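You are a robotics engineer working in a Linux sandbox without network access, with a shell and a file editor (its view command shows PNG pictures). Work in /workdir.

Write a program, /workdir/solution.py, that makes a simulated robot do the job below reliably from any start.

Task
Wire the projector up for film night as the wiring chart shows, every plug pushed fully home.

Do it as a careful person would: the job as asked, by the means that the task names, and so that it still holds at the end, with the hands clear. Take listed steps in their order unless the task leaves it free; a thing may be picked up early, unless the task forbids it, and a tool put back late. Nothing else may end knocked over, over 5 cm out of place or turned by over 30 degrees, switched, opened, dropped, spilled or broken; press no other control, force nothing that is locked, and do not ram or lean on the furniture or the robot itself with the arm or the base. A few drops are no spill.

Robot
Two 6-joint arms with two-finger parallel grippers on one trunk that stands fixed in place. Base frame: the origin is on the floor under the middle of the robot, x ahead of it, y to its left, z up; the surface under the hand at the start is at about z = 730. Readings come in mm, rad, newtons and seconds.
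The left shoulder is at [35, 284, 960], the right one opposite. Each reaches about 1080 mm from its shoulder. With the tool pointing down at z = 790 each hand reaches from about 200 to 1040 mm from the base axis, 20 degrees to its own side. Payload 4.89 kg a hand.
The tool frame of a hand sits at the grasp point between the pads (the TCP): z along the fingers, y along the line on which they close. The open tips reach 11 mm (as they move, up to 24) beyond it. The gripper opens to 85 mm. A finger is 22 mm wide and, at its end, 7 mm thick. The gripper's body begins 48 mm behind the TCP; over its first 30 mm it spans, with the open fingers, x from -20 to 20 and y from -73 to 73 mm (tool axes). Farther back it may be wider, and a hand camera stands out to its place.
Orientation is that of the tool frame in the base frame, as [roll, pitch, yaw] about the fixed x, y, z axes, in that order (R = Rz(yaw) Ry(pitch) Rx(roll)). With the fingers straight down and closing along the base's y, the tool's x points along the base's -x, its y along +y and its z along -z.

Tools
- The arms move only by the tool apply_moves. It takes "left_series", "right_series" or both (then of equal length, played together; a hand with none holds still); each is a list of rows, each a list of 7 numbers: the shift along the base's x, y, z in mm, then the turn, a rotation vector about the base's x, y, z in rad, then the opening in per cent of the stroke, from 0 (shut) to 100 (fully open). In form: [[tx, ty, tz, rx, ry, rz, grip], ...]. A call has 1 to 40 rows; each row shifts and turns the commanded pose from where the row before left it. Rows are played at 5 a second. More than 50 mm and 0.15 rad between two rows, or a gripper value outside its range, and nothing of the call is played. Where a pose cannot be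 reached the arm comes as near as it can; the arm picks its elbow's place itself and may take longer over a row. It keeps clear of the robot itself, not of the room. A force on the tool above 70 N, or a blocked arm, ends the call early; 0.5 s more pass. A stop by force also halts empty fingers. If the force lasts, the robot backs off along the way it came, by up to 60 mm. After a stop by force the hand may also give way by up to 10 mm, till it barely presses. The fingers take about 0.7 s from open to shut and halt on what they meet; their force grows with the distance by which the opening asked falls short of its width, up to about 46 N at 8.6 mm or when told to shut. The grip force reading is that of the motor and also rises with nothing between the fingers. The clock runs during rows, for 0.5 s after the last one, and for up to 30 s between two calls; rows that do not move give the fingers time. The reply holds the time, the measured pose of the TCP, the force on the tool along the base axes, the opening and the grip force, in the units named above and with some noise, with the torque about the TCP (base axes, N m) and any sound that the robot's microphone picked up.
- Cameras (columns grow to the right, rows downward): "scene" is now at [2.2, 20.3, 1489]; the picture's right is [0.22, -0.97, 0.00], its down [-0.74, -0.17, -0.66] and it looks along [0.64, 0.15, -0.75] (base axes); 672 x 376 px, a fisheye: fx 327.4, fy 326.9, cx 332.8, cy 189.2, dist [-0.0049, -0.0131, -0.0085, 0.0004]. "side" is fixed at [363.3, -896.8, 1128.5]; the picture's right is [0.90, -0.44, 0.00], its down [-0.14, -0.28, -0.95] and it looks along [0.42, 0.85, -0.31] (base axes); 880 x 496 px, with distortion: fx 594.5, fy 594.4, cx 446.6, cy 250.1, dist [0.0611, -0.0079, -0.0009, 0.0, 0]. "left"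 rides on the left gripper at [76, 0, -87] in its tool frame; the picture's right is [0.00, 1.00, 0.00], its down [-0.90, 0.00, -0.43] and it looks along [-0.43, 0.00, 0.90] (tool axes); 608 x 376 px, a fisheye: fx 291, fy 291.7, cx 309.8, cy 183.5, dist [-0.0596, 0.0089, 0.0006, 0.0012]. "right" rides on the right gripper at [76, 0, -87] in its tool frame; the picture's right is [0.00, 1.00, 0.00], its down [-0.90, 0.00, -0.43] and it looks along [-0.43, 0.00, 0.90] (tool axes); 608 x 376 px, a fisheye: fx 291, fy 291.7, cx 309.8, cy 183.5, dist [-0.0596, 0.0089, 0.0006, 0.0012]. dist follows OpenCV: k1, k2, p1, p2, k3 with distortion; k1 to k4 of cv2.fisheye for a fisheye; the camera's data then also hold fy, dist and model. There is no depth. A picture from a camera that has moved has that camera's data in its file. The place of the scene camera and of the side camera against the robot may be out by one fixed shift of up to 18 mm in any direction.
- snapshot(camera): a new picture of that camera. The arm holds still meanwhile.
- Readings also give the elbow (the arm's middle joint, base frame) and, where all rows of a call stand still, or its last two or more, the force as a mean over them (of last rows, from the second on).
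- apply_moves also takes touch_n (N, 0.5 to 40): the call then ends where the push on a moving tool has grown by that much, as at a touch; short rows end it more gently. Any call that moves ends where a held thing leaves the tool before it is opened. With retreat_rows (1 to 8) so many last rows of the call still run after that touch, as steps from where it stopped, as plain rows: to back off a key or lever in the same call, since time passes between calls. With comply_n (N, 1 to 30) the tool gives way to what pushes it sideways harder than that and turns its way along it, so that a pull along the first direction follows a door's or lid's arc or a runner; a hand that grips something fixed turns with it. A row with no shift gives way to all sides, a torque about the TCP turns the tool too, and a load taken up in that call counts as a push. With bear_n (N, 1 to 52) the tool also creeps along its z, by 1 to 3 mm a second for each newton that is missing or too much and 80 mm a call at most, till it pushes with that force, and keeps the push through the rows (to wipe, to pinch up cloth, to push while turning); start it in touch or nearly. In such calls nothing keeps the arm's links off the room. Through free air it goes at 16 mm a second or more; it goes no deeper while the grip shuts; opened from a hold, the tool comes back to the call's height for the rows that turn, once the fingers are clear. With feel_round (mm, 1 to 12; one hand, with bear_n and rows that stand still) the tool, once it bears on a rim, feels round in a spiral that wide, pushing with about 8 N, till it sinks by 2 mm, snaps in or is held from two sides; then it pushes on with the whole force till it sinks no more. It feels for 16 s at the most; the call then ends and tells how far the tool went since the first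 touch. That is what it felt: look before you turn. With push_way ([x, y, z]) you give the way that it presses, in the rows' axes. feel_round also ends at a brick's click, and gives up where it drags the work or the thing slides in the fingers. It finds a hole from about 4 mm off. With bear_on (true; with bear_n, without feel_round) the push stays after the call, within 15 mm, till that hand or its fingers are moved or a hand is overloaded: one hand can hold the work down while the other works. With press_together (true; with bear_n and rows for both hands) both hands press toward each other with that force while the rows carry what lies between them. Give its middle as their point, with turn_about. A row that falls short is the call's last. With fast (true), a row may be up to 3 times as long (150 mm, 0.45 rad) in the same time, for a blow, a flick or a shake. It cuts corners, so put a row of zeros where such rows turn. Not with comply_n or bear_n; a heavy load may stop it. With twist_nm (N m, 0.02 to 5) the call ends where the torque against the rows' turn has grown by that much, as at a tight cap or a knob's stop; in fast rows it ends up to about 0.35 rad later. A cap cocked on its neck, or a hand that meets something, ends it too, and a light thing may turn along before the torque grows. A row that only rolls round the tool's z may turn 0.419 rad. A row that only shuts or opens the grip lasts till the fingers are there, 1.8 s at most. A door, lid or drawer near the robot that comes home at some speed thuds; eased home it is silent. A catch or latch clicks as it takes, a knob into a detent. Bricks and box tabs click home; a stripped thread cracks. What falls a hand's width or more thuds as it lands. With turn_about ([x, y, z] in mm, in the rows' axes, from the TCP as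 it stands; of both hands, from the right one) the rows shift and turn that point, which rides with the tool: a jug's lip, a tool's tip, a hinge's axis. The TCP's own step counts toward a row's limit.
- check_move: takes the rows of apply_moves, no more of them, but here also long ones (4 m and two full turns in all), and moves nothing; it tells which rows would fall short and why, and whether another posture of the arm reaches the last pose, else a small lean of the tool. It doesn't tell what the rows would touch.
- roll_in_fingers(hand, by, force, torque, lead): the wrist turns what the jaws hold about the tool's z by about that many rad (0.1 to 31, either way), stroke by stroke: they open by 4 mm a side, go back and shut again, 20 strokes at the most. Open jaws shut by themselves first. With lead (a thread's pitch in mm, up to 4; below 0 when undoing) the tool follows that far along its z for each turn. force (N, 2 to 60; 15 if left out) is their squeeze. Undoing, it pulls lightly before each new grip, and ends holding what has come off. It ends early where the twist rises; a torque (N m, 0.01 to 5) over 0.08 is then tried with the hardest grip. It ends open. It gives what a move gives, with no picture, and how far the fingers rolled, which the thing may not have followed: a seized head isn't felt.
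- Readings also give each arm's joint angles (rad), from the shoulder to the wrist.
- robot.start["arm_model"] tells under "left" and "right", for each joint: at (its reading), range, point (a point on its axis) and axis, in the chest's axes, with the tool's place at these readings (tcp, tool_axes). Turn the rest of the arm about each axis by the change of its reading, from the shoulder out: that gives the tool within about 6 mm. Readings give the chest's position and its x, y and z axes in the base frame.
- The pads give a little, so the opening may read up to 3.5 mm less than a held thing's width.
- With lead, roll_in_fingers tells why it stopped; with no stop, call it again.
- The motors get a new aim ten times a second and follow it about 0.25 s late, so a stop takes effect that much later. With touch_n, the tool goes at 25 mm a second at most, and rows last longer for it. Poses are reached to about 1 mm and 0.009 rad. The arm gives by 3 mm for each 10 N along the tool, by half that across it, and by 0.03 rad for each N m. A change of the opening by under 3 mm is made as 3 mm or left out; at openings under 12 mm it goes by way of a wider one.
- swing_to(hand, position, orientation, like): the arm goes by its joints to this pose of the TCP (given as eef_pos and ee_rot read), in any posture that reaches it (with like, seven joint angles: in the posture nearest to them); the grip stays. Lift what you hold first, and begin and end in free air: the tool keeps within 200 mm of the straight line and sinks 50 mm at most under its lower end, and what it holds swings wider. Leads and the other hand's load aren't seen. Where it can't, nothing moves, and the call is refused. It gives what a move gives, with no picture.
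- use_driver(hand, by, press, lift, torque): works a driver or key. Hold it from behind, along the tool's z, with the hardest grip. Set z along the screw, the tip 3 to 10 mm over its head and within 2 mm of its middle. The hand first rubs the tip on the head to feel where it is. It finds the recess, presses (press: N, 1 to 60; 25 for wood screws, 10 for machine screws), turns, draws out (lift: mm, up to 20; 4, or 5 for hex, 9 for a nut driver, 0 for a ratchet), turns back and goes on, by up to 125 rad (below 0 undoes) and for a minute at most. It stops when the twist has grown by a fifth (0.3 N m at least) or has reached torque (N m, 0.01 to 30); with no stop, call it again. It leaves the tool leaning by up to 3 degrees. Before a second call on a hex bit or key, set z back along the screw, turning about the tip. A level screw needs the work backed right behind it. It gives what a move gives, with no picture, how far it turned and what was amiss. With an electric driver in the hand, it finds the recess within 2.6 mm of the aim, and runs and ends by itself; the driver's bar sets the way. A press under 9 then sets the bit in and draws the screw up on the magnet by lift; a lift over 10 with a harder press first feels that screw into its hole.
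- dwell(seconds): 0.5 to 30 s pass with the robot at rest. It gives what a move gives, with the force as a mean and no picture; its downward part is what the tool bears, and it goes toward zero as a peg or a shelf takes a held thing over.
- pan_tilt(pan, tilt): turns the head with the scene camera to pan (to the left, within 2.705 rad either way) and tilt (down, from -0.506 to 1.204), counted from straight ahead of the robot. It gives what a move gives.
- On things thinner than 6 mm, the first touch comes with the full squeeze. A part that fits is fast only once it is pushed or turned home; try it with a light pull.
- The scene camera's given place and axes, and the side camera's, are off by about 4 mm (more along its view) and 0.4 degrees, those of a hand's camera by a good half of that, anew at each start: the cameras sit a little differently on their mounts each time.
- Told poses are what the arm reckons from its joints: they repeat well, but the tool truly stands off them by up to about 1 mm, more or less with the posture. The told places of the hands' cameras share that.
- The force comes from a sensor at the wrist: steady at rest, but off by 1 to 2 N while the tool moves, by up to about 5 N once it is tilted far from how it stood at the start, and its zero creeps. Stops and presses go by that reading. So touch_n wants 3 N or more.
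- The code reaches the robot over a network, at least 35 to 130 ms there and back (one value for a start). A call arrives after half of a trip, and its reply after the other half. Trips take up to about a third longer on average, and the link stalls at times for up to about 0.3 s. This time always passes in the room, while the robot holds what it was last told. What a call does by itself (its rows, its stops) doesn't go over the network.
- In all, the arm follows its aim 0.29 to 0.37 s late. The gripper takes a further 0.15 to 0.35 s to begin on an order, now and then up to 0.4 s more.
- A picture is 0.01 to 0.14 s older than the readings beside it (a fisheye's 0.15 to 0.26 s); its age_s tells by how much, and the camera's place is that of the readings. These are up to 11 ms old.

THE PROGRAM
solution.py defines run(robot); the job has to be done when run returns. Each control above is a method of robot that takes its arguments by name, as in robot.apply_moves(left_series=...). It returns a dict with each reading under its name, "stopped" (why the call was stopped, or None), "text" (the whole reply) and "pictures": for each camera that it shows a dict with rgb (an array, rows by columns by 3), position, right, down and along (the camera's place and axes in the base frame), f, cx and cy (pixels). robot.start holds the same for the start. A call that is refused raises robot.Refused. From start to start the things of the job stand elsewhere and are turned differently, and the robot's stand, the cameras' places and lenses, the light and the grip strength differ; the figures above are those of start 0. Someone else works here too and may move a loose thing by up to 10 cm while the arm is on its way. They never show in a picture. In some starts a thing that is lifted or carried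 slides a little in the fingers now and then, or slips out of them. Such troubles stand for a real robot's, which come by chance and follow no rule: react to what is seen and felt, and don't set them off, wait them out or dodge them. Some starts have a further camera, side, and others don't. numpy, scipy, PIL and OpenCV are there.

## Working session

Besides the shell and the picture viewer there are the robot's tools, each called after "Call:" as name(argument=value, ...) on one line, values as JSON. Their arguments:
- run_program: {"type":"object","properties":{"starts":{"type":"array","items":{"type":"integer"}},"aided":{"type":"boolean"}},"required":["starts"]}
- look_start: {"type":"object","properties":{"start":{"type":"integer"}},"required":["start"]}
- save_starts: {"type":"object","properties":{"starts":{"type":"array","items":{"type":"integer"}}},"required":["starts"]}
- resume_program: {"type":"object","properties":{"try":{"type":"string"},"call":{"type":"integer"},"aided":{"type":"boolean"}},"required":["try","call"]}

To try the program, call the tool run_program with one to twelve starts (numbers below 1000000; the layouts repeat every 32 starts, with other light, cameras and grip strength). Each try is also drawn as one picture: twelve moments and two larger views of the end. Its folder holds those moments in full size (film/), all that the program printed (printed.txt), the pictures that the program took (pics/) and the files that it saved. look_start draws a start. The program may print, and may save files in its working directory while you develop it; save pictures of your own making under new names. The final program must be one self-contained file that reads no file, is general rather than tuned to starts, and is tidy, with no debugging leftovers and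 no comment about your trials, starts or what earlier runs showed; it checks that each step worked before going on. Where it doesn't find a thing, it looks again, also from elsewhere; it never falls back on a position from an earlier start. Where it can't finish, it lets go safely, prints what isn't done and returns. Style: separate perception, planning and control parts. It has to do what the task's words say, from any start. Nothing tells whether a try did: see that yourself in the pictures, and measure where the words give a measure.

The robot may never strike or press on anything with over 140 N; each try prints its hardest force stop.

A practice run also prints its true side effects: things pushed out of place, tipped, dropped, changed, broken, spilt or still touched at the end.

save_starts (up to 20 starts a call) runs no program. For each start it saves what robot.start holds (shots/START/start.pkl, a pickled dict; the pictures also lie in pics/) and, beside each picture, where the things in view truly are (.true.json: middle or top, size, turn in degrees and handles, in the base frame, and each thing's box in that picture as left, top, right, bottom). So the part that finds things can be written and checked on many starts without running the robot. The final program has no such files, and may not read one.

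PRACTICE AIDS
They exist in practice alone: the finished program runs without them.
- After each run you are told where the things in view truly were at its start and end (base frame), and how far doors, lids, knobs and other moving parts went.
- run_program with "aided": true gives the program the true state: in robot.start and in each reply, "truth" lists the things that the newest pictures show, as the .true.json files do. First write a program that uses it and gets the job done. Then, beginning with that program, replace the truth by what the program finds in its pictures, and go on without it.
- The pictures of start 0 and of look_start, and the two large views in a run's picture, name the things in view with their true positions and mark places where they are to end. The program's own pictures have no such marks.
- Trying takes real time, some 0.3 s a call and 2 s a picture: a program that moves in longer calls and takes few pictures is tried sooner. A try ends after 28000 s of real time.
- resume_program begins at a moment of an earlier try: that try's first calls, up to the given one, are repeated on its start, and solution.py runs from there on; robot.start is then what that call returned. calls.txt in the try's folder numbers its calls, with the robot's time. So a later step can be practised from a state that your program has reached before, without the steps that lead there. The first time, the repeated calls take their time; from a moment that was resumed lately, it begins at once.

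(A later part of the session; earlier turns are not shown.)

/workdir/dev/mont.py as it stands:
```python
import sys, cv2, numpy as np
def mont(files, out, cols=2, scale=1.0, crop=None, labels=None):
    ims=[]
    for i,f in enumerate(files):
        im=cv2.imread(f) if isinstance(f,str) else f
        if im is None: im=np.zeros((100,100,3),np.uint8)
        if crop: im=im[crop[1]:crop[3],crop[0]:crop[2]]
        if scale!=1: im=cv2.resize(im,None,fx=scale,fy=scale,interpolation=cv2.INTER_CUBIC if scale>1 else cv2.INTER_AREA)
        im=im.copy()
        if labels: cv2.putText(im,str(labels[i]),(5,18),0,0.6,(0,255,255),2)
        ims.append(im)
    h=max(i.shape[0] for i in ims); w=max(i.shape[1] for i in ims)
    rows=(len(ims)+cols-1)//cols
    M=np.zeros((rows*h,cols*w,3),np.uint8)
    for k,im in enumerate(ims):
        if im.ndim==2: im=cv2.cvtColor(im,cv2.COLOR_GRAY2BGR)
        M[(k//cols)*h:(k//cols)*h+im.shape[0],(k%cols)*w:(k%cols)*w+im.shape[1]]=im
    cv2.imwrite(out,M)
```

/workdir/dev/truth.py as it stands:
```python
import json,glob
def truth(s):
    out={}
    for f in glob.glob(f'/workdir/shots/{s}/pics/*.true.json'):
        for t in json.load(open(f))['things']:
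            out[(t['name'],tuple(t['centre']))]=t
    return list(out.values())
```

View /workdir/view/b.png

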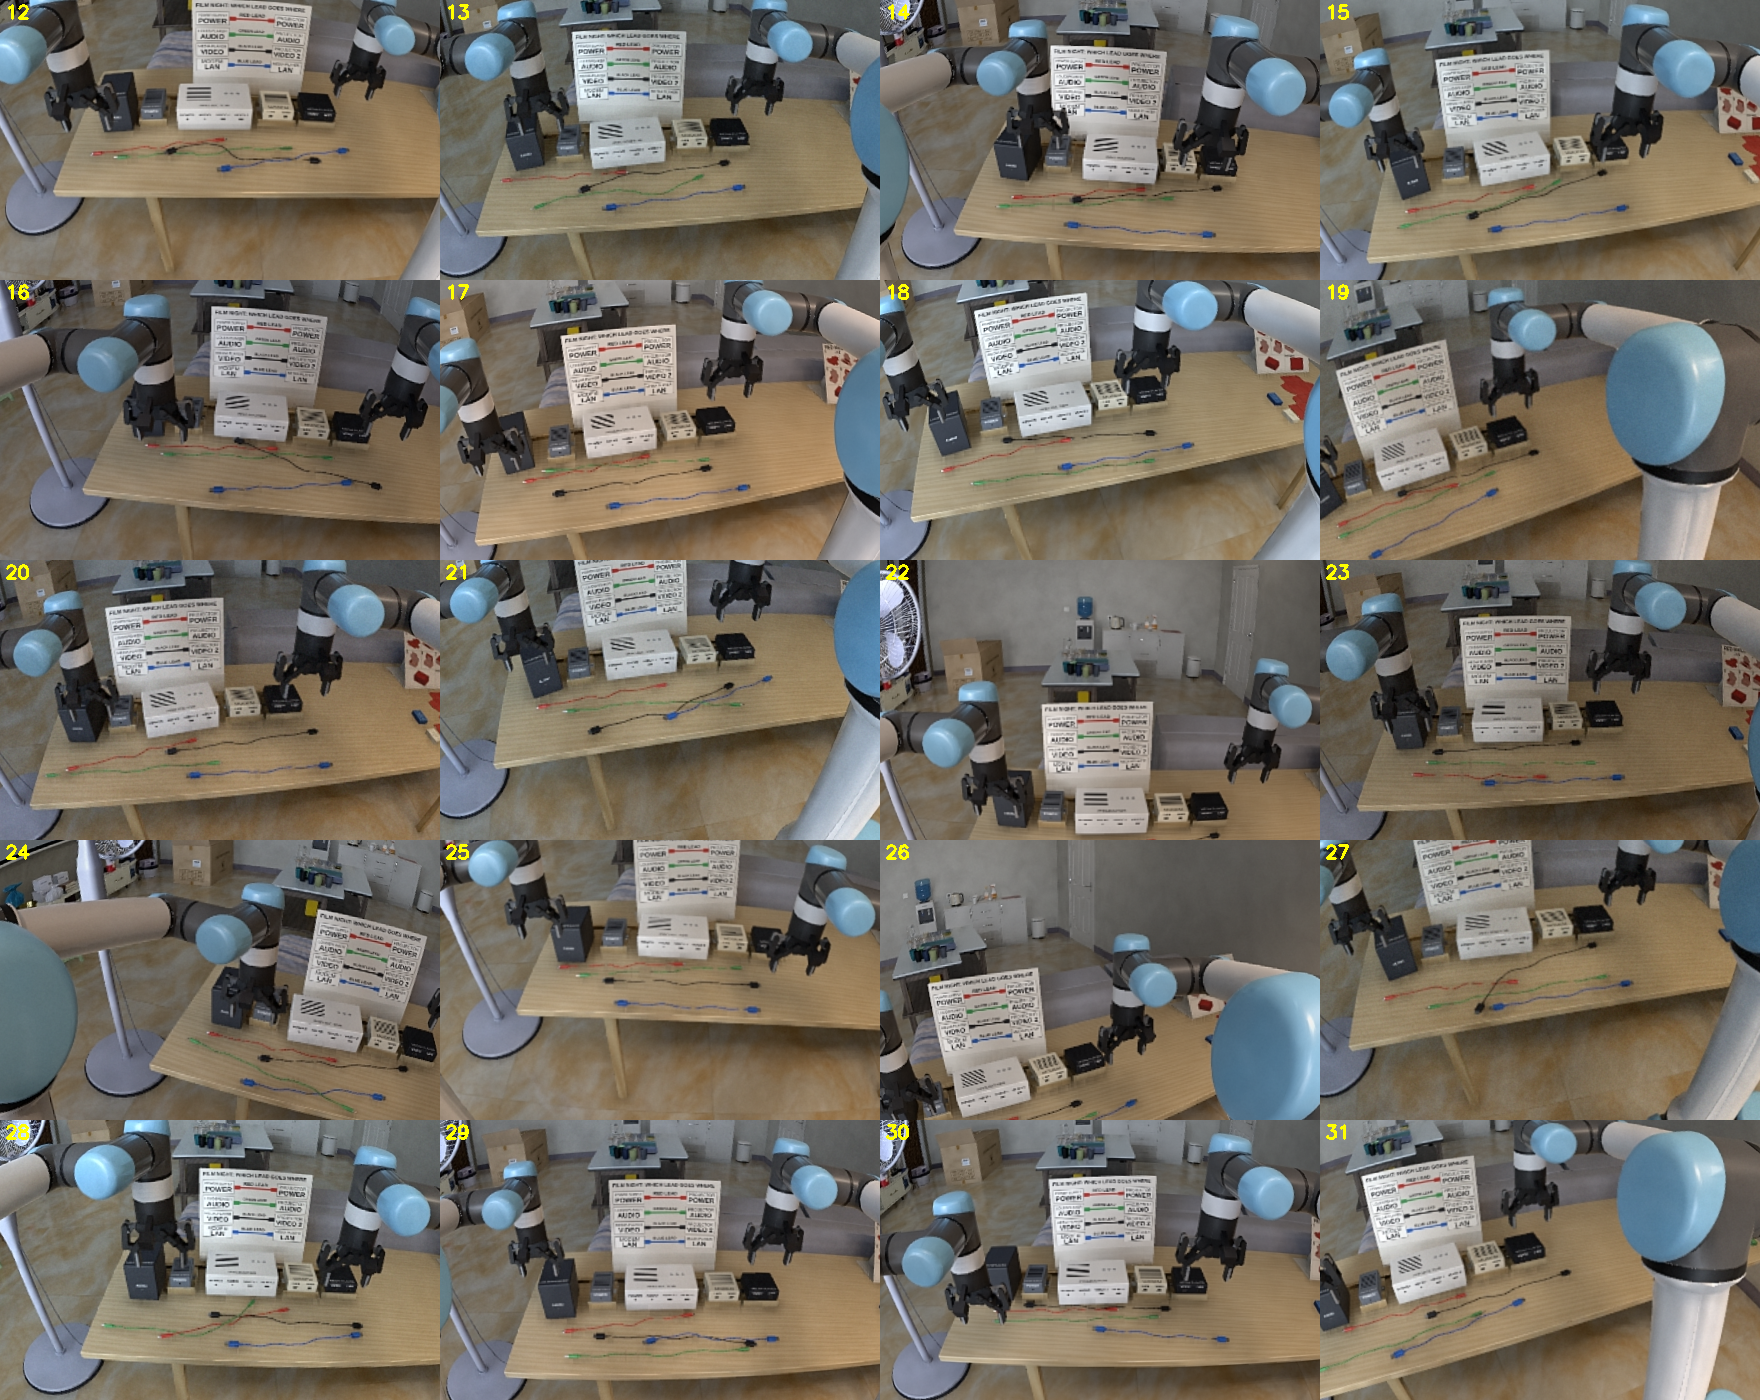

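```bash
cd /workdir; python3 -c "
import sys; sys.path.insert(0,'dev')
from truth import truth
import pickle,os
for s in range(32):
    T=truth(s)
    l=[t for t in T if t['name']=='projector']
    st=pickle.load(open(f'shots/{s}/start.pkl','rb'))
    print(s,[(t['centre'],t['yaw'],t['size'],t['foot_top_z']) for t in l],list(st['pictures']),[st['pictures'][c]['rgb'].shape[:2] for c in st['pictures']],st['left_eef_pos'],st['right_eef_pos'],st['chest position'],st['pictures']['left']['f'],st['pictures']['right']['f'], st['pictures'].get('side',{}).get('position'))
" | cut -c1-330
```

```text
0 [] ['scene', 'right', 'left', 'side'] [(376, 672), (376, 608), (376, 608), (496, 880)] [632.4, 180.3, 1024.1] [652.2, -396.4, 1105.7] [-0.1, 0.0, 960.1] 291.0 291.0 [ 363.3 -896.8 1128.5]
1 [] ['scene', 'right', 'left', 'side'] [(376, 672), (376, 608), (376, 608), (496, 880)] [542.9, 140.1, 1085.8] [612.9, -245.8, 1109.3] [-0.1, 0.0, 960.0] 291.0 291.0 [ 656.7   88.  1772.3]
2 [] ['scene', 'right', 'left', 'side'] [(376, 672), (376, 608), (376, 608), (496, 880)] [574.2, 233.3, 1086.5] [601.4, -366.0, 1013.8] [0.0, 0.0, 960.2] 291.0 291.0 [ 321.3 -800.3 1109.6]
3 [] ['scene', 'right', 'left', 'side'] [(376, 672), (376, 608), (376, 608), (496, 880)] [556.3, 69.4, 1048.8] [525.2, -354.9, 1065.1] [0.0, 0.1, 960.1] 291.0 291.0 [ 139.1 -774.1 1057.6]
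4 [] ['scene', 'right', 'left', 'side'] [(376, 672), (376, 608), (376, 608), (496, 880)] [535.9, 164.5, 1097.0] [599.5, -347.9, 1012.4] [-0.1, 0.0, 960.1] 291.0 291.0 [ 230.3  633.5 1080. ]
5 [] ['scene', 'right', 'left', 'side'] [(376, 672), (376, 608), (376, 608), (496, 880)] [578.1, 226.8, 1022.3] [592.4, -350.7, 1018.5] [0.1, 0.1, 959.9] 291.0 291.0 [ 352.9  703.3 1110.1]
6 [] ['scene', 'right', 'left', 'side'] [(376, 672), (376, 608), (376, 608), (496, 880)] [542.6, 140.2, 1016.8] [561.1, -313.6, 1078.4] [-0.0, 0.3, 960.1] 291.0 291.0 [ 624.2 -231.3 1809.6]
7 [] ['scene', 'right', 'left', 'side'] [(376, 672), (376, 608), (376, 608), (496, 880)] [521.8, 205.4, 1092.0] [566.7, -254.9, 1013.8] [-0.1, -0.1, 959.9] 291.0 291.0 [ 112.6 -703.9 1118.6]
8 [] ['scene', 'right', 'left', 'side'] [(376, 672), (376, 608), (376, 608), (496, 880)] [624.0, 279.3, 1084.7] [490.1, -270.6, 1087.8] [0.2, 0.0, 960.0] 291.0 291.0 [ 462.  -855.9 1085.8]
9 [] ['scene', 'right', 'left', 'side'] [(376, 672), (376, 608), (376, 608), (496, 880)] [543.8, 135.6, 1039.7] [629.4, -401.8, 1043.7] [0.1, -0.3, 960.1] 291.0 291.0 [ 226.1 -820.5 1086.4]
10 [] ['scene', 'right', 'left', 'side'] [(376, 672), (376, 608), (376, 608), (496, 880)] [533.1, 172.1, 1087.5] [667.4, -377.6, 1044.2] [0.0, 0.1, 960.1] 291.0 291.0 [ 402.7 -932.4 1157.7]
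11 [] ['scene', 'right', 'left', 'side'] [(376, 672), (376, 608), (376, 608), (496, 880)] [555.9, 269.8, 1034.2] [595.2, -211.6, 1103.5] [-0.0, 0.2, 959.9] 291.0 291.0 [ 649.6 -311.4 1793. ]
12 [] ['scene', 'right', 'left', 'side'] [(376, 672), (376, 608), (376, 608), (496, 880)] [500.7, 251.9, 1068.7] [695.5, -370.8, 1019.0] [-0.1, -0.0, 960.0] 291.0 291.0 [ 496.6  399.7 2088.3]
13 [] ['scene', 'right', 'left', 'side'] [(376, 672), (376, 608), (376, 608), (496, 880)] [627.8, 195.9, 1061.5] [669.4, -321.1, 1051.2] [-0.2, -0.0, 959.9] 291.0 291.0 [ 137.5 -617.4 1087.9]
14 [([935.0, -16.0, 776.0], -91.0, [250.0, 171.0, 93.0], [730.0, 823.0])] ['scene', 'right', 'left', 'side'] [(376, 672), (376, 608), (376, 608), (496, 880)] [650.1, 191.9, 1030.4] [532.3, -176.3, 1089.8] [0.0, 0.0, 959.9] 291.0 291.0 [ 534.7 -725.3 1392.6]
15 [] ['scene', 'right', 'left', 'side'] [(376, 672), (376, 608), (376, 608), (496, 880)] [652.7, 208.8, 1016.5] [481.1, -287.2, 1107.4] [0.1, 0.0, 960.0] 291.0 291.0 [ 285.2 -850.7 1055.4]
16 [] ['scene', 'right', 'left', 'side'] [(376, 672), (376, 608), (376, 608), (496, 880)] [527.8, 188.6, 1030.1] [551.1, -289.9, 1079.5] [0.0, 0.0, 960.0] 291.0 291.0 [ 270.1  662.8 1099.5]
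17 [] ['scene', 'right', 'left', 'side'] [(376, 672), (376, 608), (376, 608), (496, 880)] [557.0, 203.0, 1029.9] [610.5, -348.0, 1105.5] [0.1, -0.0, 959.9] 291.0 291.0 [ 433.2  669.2 1139.3]
18 [] ['scene', 'right', 'left', 'side'] [(376, 672), (376, 608), (376, 608), (496, 880)] [592.2, 220.5, 1062.4] [558.5, -286.7, 1079.1] [0.2, -0.1, 960.0] 291.0 291.0 [ 181.2 -796.5 1133.7]
19 [] ['scene', 'right', 'left', 'side'] [(376, 672), (376, 608), (376, 608), (496, 880)] [667.1, 223.4, 1034.1] [661.3, -290.4, 1065.3] [0.2, 0.0, 959.9] 291.0 291.0 [ 661.9  -26.8 1802. ]
20 [([938.0, 1.0, 776.0], -83.0, [250.0, 171.0, 93.0], [730.0, 823.0])] ['scene', 'right', 'left', 'side'] [(376, 672), (376, 608), (376, 608), (496, 880)] [626.5, 201.1, 1025.1] [564.8, -281.3, 1088.2] [0.0, -0.0, 960.1] 291.0 291.0 [ 588.   156.1 1850.8]
21 [] ['scene', 'right', 'left', 'side'] [(376, 672), (376, 608), (376, 608), (496, 880)] [639.5, 151.5, 1031.7] [630.3, -357.6, 1099.3] [-0.1, 0.2, 960.0] 291.0 291.0 [ 211.2 -890.2 1134.7]
22 [] ['scene', 'right', 'left', 'side'] [(376, 672), (376, 608), (376, 608), (496, 880)] [575.4, 225.2, 1055.3] [643.2, -379.7, 1104.1] [-0.1, -0.1, 960.1] 291.0 291.0 [ 443.3 -857.  1146.1]
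23 [] ['scene', 'right', 'left', 'side'] [(376, 672), (376, 608), (376, 608), (496, 880)] [586.3, 211.9, 1068.1] [627.7, -261.3, 1115.4] [0.0, -0.1, 959.9] 291.0 291.0 [ 443.9 -784.8 1146.1]
24 [] ['scene', 'right', 'left', 'side'] [(376, 672), (376, 608), (376, 608), (496, 880)] [580.9, 137.9, 1025.2] [645.3, -331.5, 1073.6] [-0.1, -0.0, 960.2] 291.0 291.0 [ 629.6 -860.1 1275.2]
25 [] ['scene', 'right', 'left', 'side'] [(376, 672), (376, 608), (376, 608), (496, 880)] [594.2, 307.3, 1064.5] [547.7, -279.3, 1020.1] [0.1, -0.2, 960.1] 291.0 291.0 [ 525.  -698.4 1382.8]
26 [] ['scene', 'right', 'left', 'side'] [(376, 672), (376, 608), (376, 608), (496, 880)] [614.7, 110.8, 1015.7] [576.9, -417.9, 1045.9] [-0.1, 0.0, 960.0] 291.0 291.0 [ 328.4 -897.1 1131.2]
27 [] ['scene', 'right', 'left', 'side'] [(376, 672), (376, 608), (376, 608), (496, 880)] [636.3, 262.3, 1037.8] [657.5, -378.9, 1044.0] [0.2, 0.1, 960.1] 291.0 291.0 [ 630.1 -826.2 1376.6]
28 [] ['scene', 'right', 'left', 'side'] [(376, 672), (376, 608), (376, 608), (496, 880)] [544.5, 130.9, 1111.7] [546.0, -268.9, 1075.9] [-0.2, -0.0, 960.0] 291.0 291.0 [ 144.3 -707.  1098. ]
29 [] ['scene', 'right', 'left', 'side'] [(376, 672), (376, 608), (376, 608), (496, 880)] [707.4, 283.9, 1021.6] [648.8, -300.0, 1089.5] [0.0, 0.1, 960.0] 291.0 291.0 [ 261.  -739.5 1162.6]
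30 [] ['scene', 'right', 'left', 'side'] [(376, 672), (376, 608), (376, 608), (496, 880)] [523.5, 277.3, 1011.7] [558.6, -215.9, 1112.3] [0.0, -0.0, 960.0] 291.0 291.0 [ 519.9 -832.3 1137. ]
31 [] ['scene', 'right', 'left', 'side'] [(376, 672), (376, 608), (376, 608), (496, 880)] [516.4, 217.7, 1100.4] [682.8, -299.6, 1058.5] [-0.2, 0.1, 959.9] 291.0 291.0 [ 435.8 -902.2 1108. ]
```

```bash
cd /workdir; cat > dev/base.py <<'E'
import numpy as np, cv2, pickle, json
from scipy.spatial.transform import Rotation as Rot

def tool_rot(yaw, lean):
    """fingers down, leaning forward by lean; forward = heading yaw"""
    R0 = np.diag([-1.0, 1.0, -1.0])
    return Rot.from_euler('z', yaw).as_matrix() @ Rot.from_euler('y', -lean).as_matrix() @ R0

class H:
    def __init__(s, robot):
        s.r = robot; s.last = robot.start; s.grip = {'left':100., 'right':100.}
    def pose(s, h):
        return np.array(s.last[h+'_eef_pos'],float), Rot.from_euler('xyz', s.last[h+'_ee_rot']).as_matrix()
    def rows(s, h, p, R, grip=None, step=45., n=1):
        p0, R0 = s.pose(h)
        d = np.array(p,float)-p0
        rv = Rot.from_matrix(R@R0.T).as_rotvec() if R is not None else np.zeros(3)
        n = int(max(n, np.ceil(np.linalg.norm(d)/step), np.ceil(np.linalg.norm(rv)/0.14)))
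        if grip is not None: s.grip[h]=grip
        return [[*(d/n), *(rv/n), s.grip[h]] for _ in range(n)]
    def go(s, h, p, R=None, grip=None, step=45., n=1, **kw):
        rows = [[float(x) for x in r] for r in s.rows(h,p,R,grip,step,n)]
        for i in range(0,len(rows),40):
            s.last = s.r.apply_moves(**{h+'_series': rows[i:i+40]}, **kw)
        q,Q = s.pose(h)
        print('go',h,np.round(p,1),'->',q,'stop',s.last['stopped'],'F',s.last[h+'_contact_force'],'w',s.last[h+'_grip_width'],'t',s.last['clock'],'pics',list(s.last.get('pictures',{})))
        return s.last
E
cat dev/base.py > solution.py; cat >> solution.py <<'E'

def run(robot):
    h=H(robot)
    print([a for a in dir(robot) if not a.startswith('_')])
    d=np.radians
    r=h.go('right',[600,-500,1000],tool_rot(0,0))
    print(r['text'])
    print({k:v for k,v in r.items() if k not in('pictures','text')})
    r=robot.snapshot(camera='left'); print(r['text']); print(r.keys())
    for y in (280,130,20,-80):
        h.go('left',[760,y,900],tool_rot(0,d(30)))
        h.go('left',[790,y,790],tool_rot(0,d(35)))
        robot.snapshot(camera='left')
    h.go('left',[650,200,950],tool_rot(0,0))
    h.go('left',[650,450,1000],tool_rot(0,0))
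    for y in (-410,-250,-100):
        h.go('right',[760,y,900],tool_rot(0,d(30)))
        h.go('right',[790,y,790],tool_rot(0,d(35)))
        robot.snapshot(camera='right')
    h.go('right',[700,-100,950],tool_rot(0,0))
    for p,yaw in (([822,-512],-90),([639,-390],-90),([801,-301],-82),([786,-82],-86)):
        h.go('right',[p[0],p[1],900],tool_rot(d(yaw),0))
        h.go('right',[p[0],p[1]-40,765],tool_rot(d(yaw),0))
        robot.snapshot(camera='right')
        h.go('right',[p[0],p[1],900],tool_rot(d(yaw),0))
E
```

```text
(no output)
```

Call:
run_program(starts=[0], aided=true)

```text
start 0: the program ran to its end; ended at 50 s after 42 calls; force stops 0; side effects: none; picture: runs/003_start0/film.png
truly, at the start (base frame, mm): red lead middle [774.0, 122.0, 733.0]; red plug middle [758.0, 326.0, 736.0], turned 4.0 degrees; red plug middle [786.0, -82.0, 736.0], turned -176.0 degrees; green lead middle [763.0, -32.0, 733.0]; green plug middle [721.0, 237.0, 735.0], turned 8.0 degrees; green plug middle [801.0, -301.0, 735.0], turned -172.0 degrees; black lead middle [825.0, -268.0, 733.0]; black plug middle [825.0, -23.0, 736.0], turned 0.0 degrees; black plug middle [822.0, -512.0, 736.0], turned 180.0 degrees; blue lead middle [644.0, -184.0, 733.0]; blue plug middle [645.0, 23.0, 737.0], turned -1.0 degrees; blue plug middle [639.0, -390.0, 737.0], turned 179.0 degrees; loudspeaker middle [916.0, 280.0, 806.0], turned -86.0 degrees
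truly, at the end (base frame, mm): red lead middle [774.0, 122.0, 733.0]; red plug middle [758.0, 326.0, 736.0], turned 4.0 degrees; red plug middle [786.0, -82.0, 736.0], turned -176.0 degrees; green lead middle [763.0, -32.0, 733.0]; green plug middle [721.0, 237.0, 735.0], turned 8.0 degrees; green plug middle [801.0, -301.0, 735.0], turned -172.0 degrees; black lead middle [825.0, -268.0, 733.0]; black plug middle [825.0, -23.0, 736.0], turned 0.0 degrees; black plug middle [822.0, -512.0, 736.0], turned 180.0 degrees; blue lead middle [644.0, -184.0, 733.0]; blue plug middle [645.0, 23.0, 737.0], turned -1.0 degrees; blue plug middle [639.0, -390.0, 737.0], turned 179.0 degrees; projector middle [962.0, -64.0, 776.0], turned -91.0 degrees; loudspeaker middle [916.0, 280.0, 806.0], turned -86.0 degrees; wiring chart middle [1166.0, -72.0, 917.0], turned -88.0 degrees
760.2  19.7 900.8] stop None F [-0.3, -1.2, -1.6] w 85.3 t 9.3 pics []
go left [790  20 790] -> [789.7  20.2 789.5] stop None F [-0.7, -1.6, -0.3] w 85.3 t 10.6 pics []
go left [760 -80 900] -> [760.1 -80.3 900.4] stop None F [0.2, -1.4, -0.8] w 85.3 t 12.1 pics []
go left [790 -80 790] -> [790.2 -79.7 789.6] stop None F [-0.1, -0.9, -0.6] w 85.3 t 13.4 pics []
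go left [650 200 950] -> [650.9 199.9 949. ] stop None F [-0.4, 0.9, 0.3] w 85.3 t 15.8 pics []
go left [ 650  450 1000] -> [ 649.1  450.6 1000.8] stop None F [-0.5, -0.3, -0.2] w 85.3 t 17.7 pics []
go right [ 760 -410  900] -> [ 759.4 -409.4  900.8] stop None F [0.6, 1.3, 1.4] w 85.3 t 19.4 pics []
go right [ 790 -410  790] -> [ 790.3 -410.5  789.9] stop None F [1.5, 1.1, 1.4] w 85.3 t 20.7 pics []
go right [ 760 -250  900] -> [ 759.5 -250.1  899.8] stop None F [0.9, 0.8, 0.3] w 85.3 t 22.5 pics []
go right [ 790 -250  790] -> [ 790.4 -250.5  789.9] stop None F [0.8, 0.8, 1.2] w 85.3 t 23.8 pics []
go right [ 760 -100  900] -> [759.7 -99.5 900.1] stop None F [0.9, 1.1, 0.8] w 85.3 t 25.6 pics []
go right [ 790 -100  790] -> [ 790.4 -100.6  789.9] stop None F [0.7, 0.7, 1.1] w 85.3 t 26.9 pics []
go right [ 700 -100  950] -> [699.5 -99.9 949.4] stop None F [0.2, -0.3, 0.2] w 85.3 t 28.7 pics []
go right [ 822 -512  900] -> [ 822.  -511.9  900.4] stop None F [-0.3, 0.4, 1.1] w 85.3 t 31.8 pics []
go right [ 822 -552  765] -> [ 822.  -552.1  765.2] stop None F [-0.1, 0.0, 1.4] w 85.3 t 33.3 pics []
go right [ 822 -512  900] -> [ 822.  -511.5  900. ] stop None F [0.3, -0.4, 0.2] w 85.3 t 34.9 pics []
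go right [ 639 -390  900] -> [ 639.  -390.   900.1] stop None F [0.1, -0.2, 0.1] w 85.3 t 36.7 pics []
go right [ 639 -430  765] -> [ 639.2 -430.3  764.5] stop None F [0.2, -0.3, 0.8] w 85.3 t 38.2 pics []
go right [ 639 -390  900] -> [ 638.8 -389.1  900.7] stop None F [0.0, -0.6, 0.1] w 85.3 t 39.8 pics []
go right [ 801 -301  900] -> [ 800.5 -301.2  900. ] stop None F [-0.1, -0.3, -0.2] w 85.3 t 41.7 pics []
go right [ 801 -341  765] -> [ 801.1 -341.4  764.4] stop None F [-0.2, -0.4, 0.7] w 85.3 t 43.2 pics []
go right [ 801 -301  900] -> [ 801.5 -301.3  900.2] stop None F [0.0, -0.3, 0.2] w 85.3 t 44.7 pics []
go right [786 -82 900] -> [785.7 -81.8 900. ] stop None F [0.2, -0.2, 0.3] w 85.3 t 46.5 pics []
go right [ 786 -122  765] -> [ 786.6 -121.9  764.9] stop None F [0.4, -0.2, 0.6] w 85.3 t 48.0 pics []
go right [786 -82 900] -> [785.  -82.3 899.9] stop None F [0.0, 0.1, -0.1] w 85.3 t 49.5 pics []
```

```bash
cd /workdir; ls runs/003_start0 runs/003_start0/pics runs/003_start0/film; head -50 runs/003_start0/printed.txt | cut -c1-900; head -5 runs/003_start0/calls.txt | cut -c1-300
```

```text
runs/003_start0:
calls.txt
film
film.png
pics
printed.txt
solution.py

runs/003_start0/film:
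00_0s.png
01_6s.png
02_6s.png
03_12s.png
04_18s.png
05_24s.png
06_24s.png
07_32s.png
08_38s.png
09_45s.png
10_45s.png
11_50s.png

runs/003_start0/pics:
000_left.json
000_left.png
000_right.json
000_right.png
000_scene.json
000_scene.png
000_side.json
000_side.png
002_left.json
002_left.png
005_left.json
005_left.png
009_left.json
009_left.png
012_left.json
012_left.png
016_left.json
016_left.png
022_right.json
022_right.png
026_right.json
026_right.png
029_right.json
029_right.png
034_right.json
034_right.png
039_right.json
039_right.png
043_right.json
043_right.png
048_right.json
048_right.png
['Refused', 'start']
go right [ 600 -500 1000] -> [ 599.7 -499.9 1000. ] stop None F [-0.3, 0.1, 0.2] w 85.3 t 1.6 pics []
clock: 1.6
left_eef_pos: [632.5, 180.2, 1024.1]
left_ee_rot: [3.141, 0.0, 3.141]
left_contact_force: [-0.1, 0.0, 0.4]
left_ft_torque: [0.0, -0.02, 0.0]
left_grip_width: 85.3
left_grip_force: 0.0
left_joint angles: [0.178, 0.304, 0.0, 1.524, 1.827, 1.571, 0.18]
left_elbow: [183.9, 390.8, 1365.9]
right_eef_pos: [599.7, -499.9, 1000.0]
right_ee_rot: [-3.142, 0.0, 3.142]
right_contact_force: [-0.3, 0.1, 0.2]
right_ft_torque: [-0.01, -0.02, -0.03]
right_grip_width: 85.3
right_grip_force: 0.0
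right_joint angles: [-0.394, 0.147, 0.0, 1.784, 1.93, 1.571, -0.394]
right_elbow: [120.0, -437.9, 1379.9]
right joints allow a turn about the tool's z of: [3.316, -2.618]
chest position: [-0.1, 0.0, 960.1]
chest axes: [[1.0, -0.0001, 0.0], [0.0001, 1.0, 0.0], [0.0, 0.0, 1.0]]
head pan, tilt: [0.227, 0.855]
{'stopped': None, 'clock': 1.6, 'left_eef_pos': [632.5, 180.2, 1024.1], 'left_ee_rot': [3.141, 0.0, 3.141], 'left_contact_force': [-0.1, 0.0, 0.4], 'left_ft_torque': [0.0, -0.02, 0.0], 'left_grip_width': 85.3, 'left_grip_force': 0.0, 'left_joint angles': [0.178, 0.304, 0.0, 1.524, 1.827, 1.571, 0.18], 'left_elbow': [183.9, 390.8, 1365.9], 'right_eef_pos': [599.7, -499.9, 1000.0], 'right_ee_rot': [-3.142, 0.0, 3.142], 'right_contact_force': [-0.3, 0.1, 0.2], 'right_ft_torque': [-0.01, -0.02, -0.03], 'right_grip_width': 85.3, 'right_grip_force': 0.0, 'right_joint angles': [-0.394, 0.147, 0.0, 1.784, 1.93, 1.571, -0.394], 'right_elbow': [120.0, -437.9, 1379.9], "right joints allow a turn about the tool's z of": [3.316, -2.618], 'chest position': [-0.1, 0.0, 960.1], 'chest axes': [[1.0, -0.0001, 0.0], [0.0001, 1.0, 0.0], [0.0, 0.0, 1.0]], 'head pan, tilt': [0.227, 0.855], 'truth': [{'name': 
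taken
dict_keys(['stopped', 'text', 'taken', 'truth', 'pictures'])
go left [760 280 900] -> [759.6 280.5 900.6] stop None F [-0.5, -1.0, -0.2] w 85.3 t 3.3 pics []
go left [790 280 790] -> [790.3 280.2 789.6] stop None F [-0.2, -1.5, -0.6] w 85.3 t 4.6 pics []
go left [760 130 900] -> [759.5 129.  900.1] stop None F [-0.6, -1.3, -0.5] w 85.3 t 6.4 pics []
go left [790 130 790] -> [789.9 130.7 789.7] stop None F [0.0, -1.1, -0.4] w 85.3 t 7.7 pics []
go left [760  20 900] -> [760.2  19.7 900.8] stop None F [-0.3, -1.2, -1.6] w 85.3 t 9.3 pics []
go left [790  20 790] -> [789.7  20.2 789.5] stop None F [-0.7, -1.6, -0.3] w 85.3 t 10.6 pics []
go left [760 -80 900] -> [760.1 -80.3 900.4] stop None F [0.2, -1.4, -0.8] w 85.3 t 12.1 pics []
go left [790 -80 790] -> [790.2 -79.7 789.6] stop None F [-0.1, -0.9, -0.6] w 85.3 t 13.4 pics []
go left [650 200 950] -> [650.9 199.9 949. ] stop None F [-0.4, 0.9, 0.3] w 85.3 t 15.8 pics []
go left [ 650  450 1000] -> [ 649.1  450.6 1000.8] stop None F [-0.5, -0.3, -0.2] w 85.3 t 17.7 pics []
go right [ 760 -410  900] -> [ 759.4 -409.4  900.8] stop None F [0.6, 1.3, 1.4] w 85.3 t 19.4 pics []
go right [ 790 -410  790] -> [ 790.3 -410.5  789.9] stop None F [1.5, 1.1, 1.4] w 85.3 t 20.7 pics []
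go right [ 760 -250  900] -> [ 759.5 -250.1  899.8] stop None F [0.9, 0.8, 0.3] w 85.3 t 22.5 pics []
go right [ 790 -250  790] -> [ 790.4 -250.5  789.9] stop None F [0.8, 0.8, 1.2] w 85.3 t 23.8 pics []
go right [ 760 -100  900] -> [759.7 -99.5 900.1] stop None F [0.9, 1.1, 0.8] w 85.3 t 25.6 pics []
go right [ 790 -100  790] -> [ 790.4 -100.6  789.9] stop None F [0.7, 0.7, 1.1] w 85.3 t 26.9 pics []
go right [ 700 -100  950] -> [699.5 -99.9 949.4] stop None F [0.2, -0.3, 0.2] w 85.3 t 28.7 pics []
go right [ 822 -512  900] -> [ 822.  -511.9  900.4] stop None F [-0.3, 0.4, 1.1] w 85.3 t 31.8 pics []
go right [ 822 -552  765] -> [ 822.  -552.1  765.2] stop None F [-0.1, 0.0, 1.4] w 85.3 t 33.3 pics []
go right [ 822 -512  900] -> [ 822.  -511.5  900. ] stop None F [0.3, -0.4, 0.2] w 85.3 t 34.9 pics []
go right [ 639 -390  900] -> [ 639.  -390.   900.1] stop None F [0.1, -0.2, 0.1] w 85.3 t 36.7 pics []
go right [ 639 -430  765] -> [ 639.2 -430.3  764.5] stop None F [0.2, -0.3, 0.8] w 85.3 t 38.2 pics []
go right [ 639 -390  900] -> [ 638.8 -389.1  900.7] stop None F [0.0, -0.6, 0.1] w 85.3 t 39.8 pics []
go right [ 801 -301  900] -> [ 800.5 -301.2  900. ] stop None F [-0.1, -0.3, -0.2] w 85.3 t 41.7 pics []
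1 1.6 s apply_moves
2 1.6 s snapshot
3 3.3 s apply_moves
4 4.6 s apply_moves
5 4.7 s snapshot
```

View /workdir/runs/003_start0/film.png

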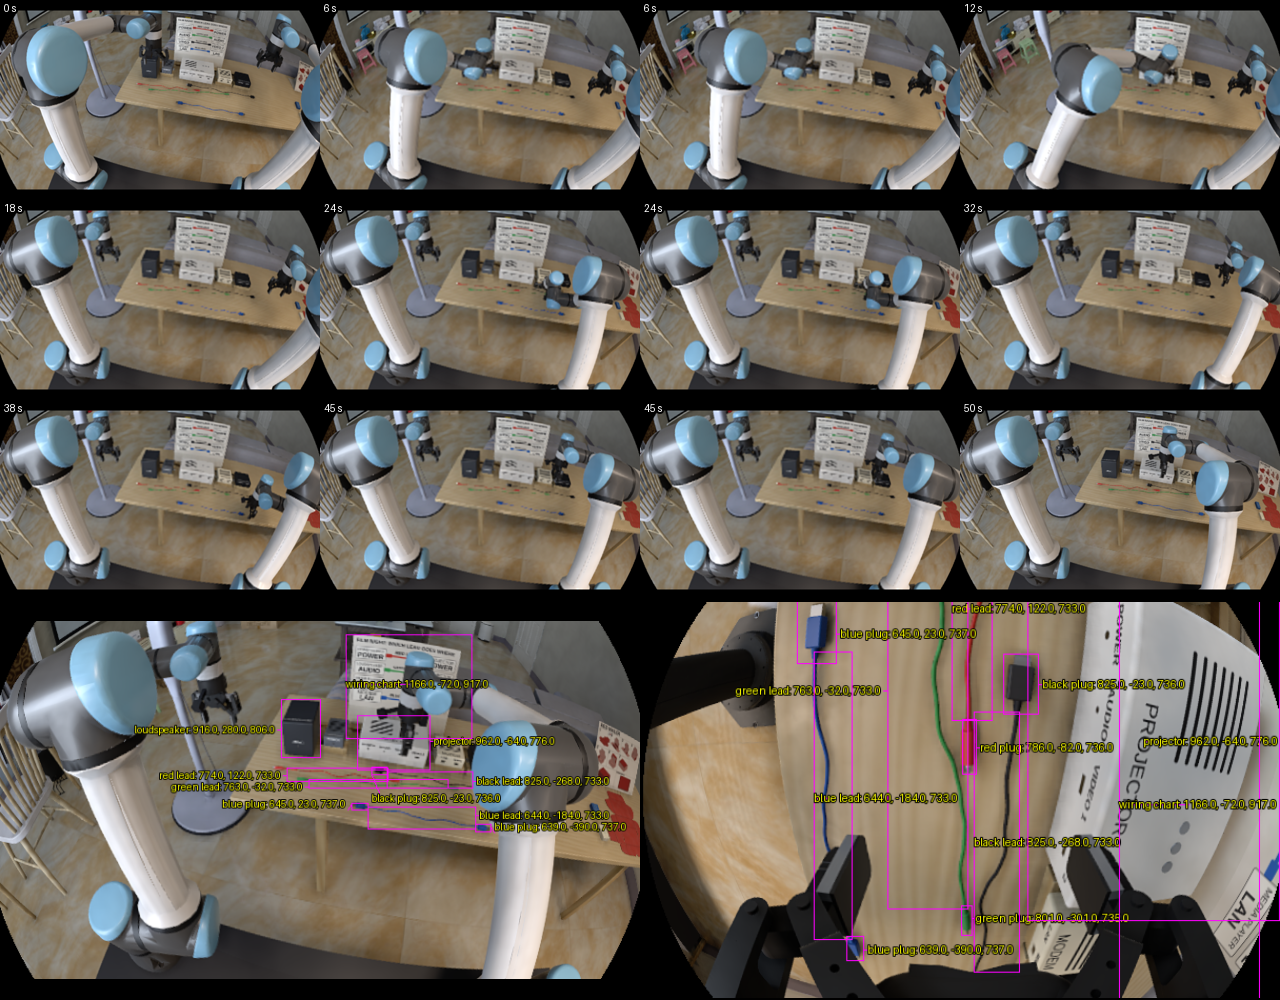

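```bash
cd /workdir; python3 -c "
import sys,cv2; sys.path.insert(0,'dev')
from mont import mont
P='runs/003_start0/pics/'
fs=['005_left','009_left','012_left','016_left','022_right','026_right']
mont([cv2.imread(P+f+'.png')[::-1,::-1] for f in fs],'view/a.png',2,scale=1.6,labels=fs)
fs=['034_right','039_right','043_right','048_right']
mont([cv2.imread(P+f+'.png')[::-1,::-1] for f in fs],'view/b.png',4,scale=3,labels=fs,crop=(220,100,380,376))
"; grep -o "'truth.*" runs/003_start0/printed.txt | cut -c1-200
```

```text
'truth': [{'name': 'red lead', 'centre': [774.0, 122.0, 733.0], 'corners': [[759.0, 304.0, 736.0], [759.0, 304.0, 736.0], [785.0, -59.0, 736.0], [785.0, -59.0, 736.0]], 'top_z': 736.0}, {'name': 'red 
'truth', 'pictures'])
```

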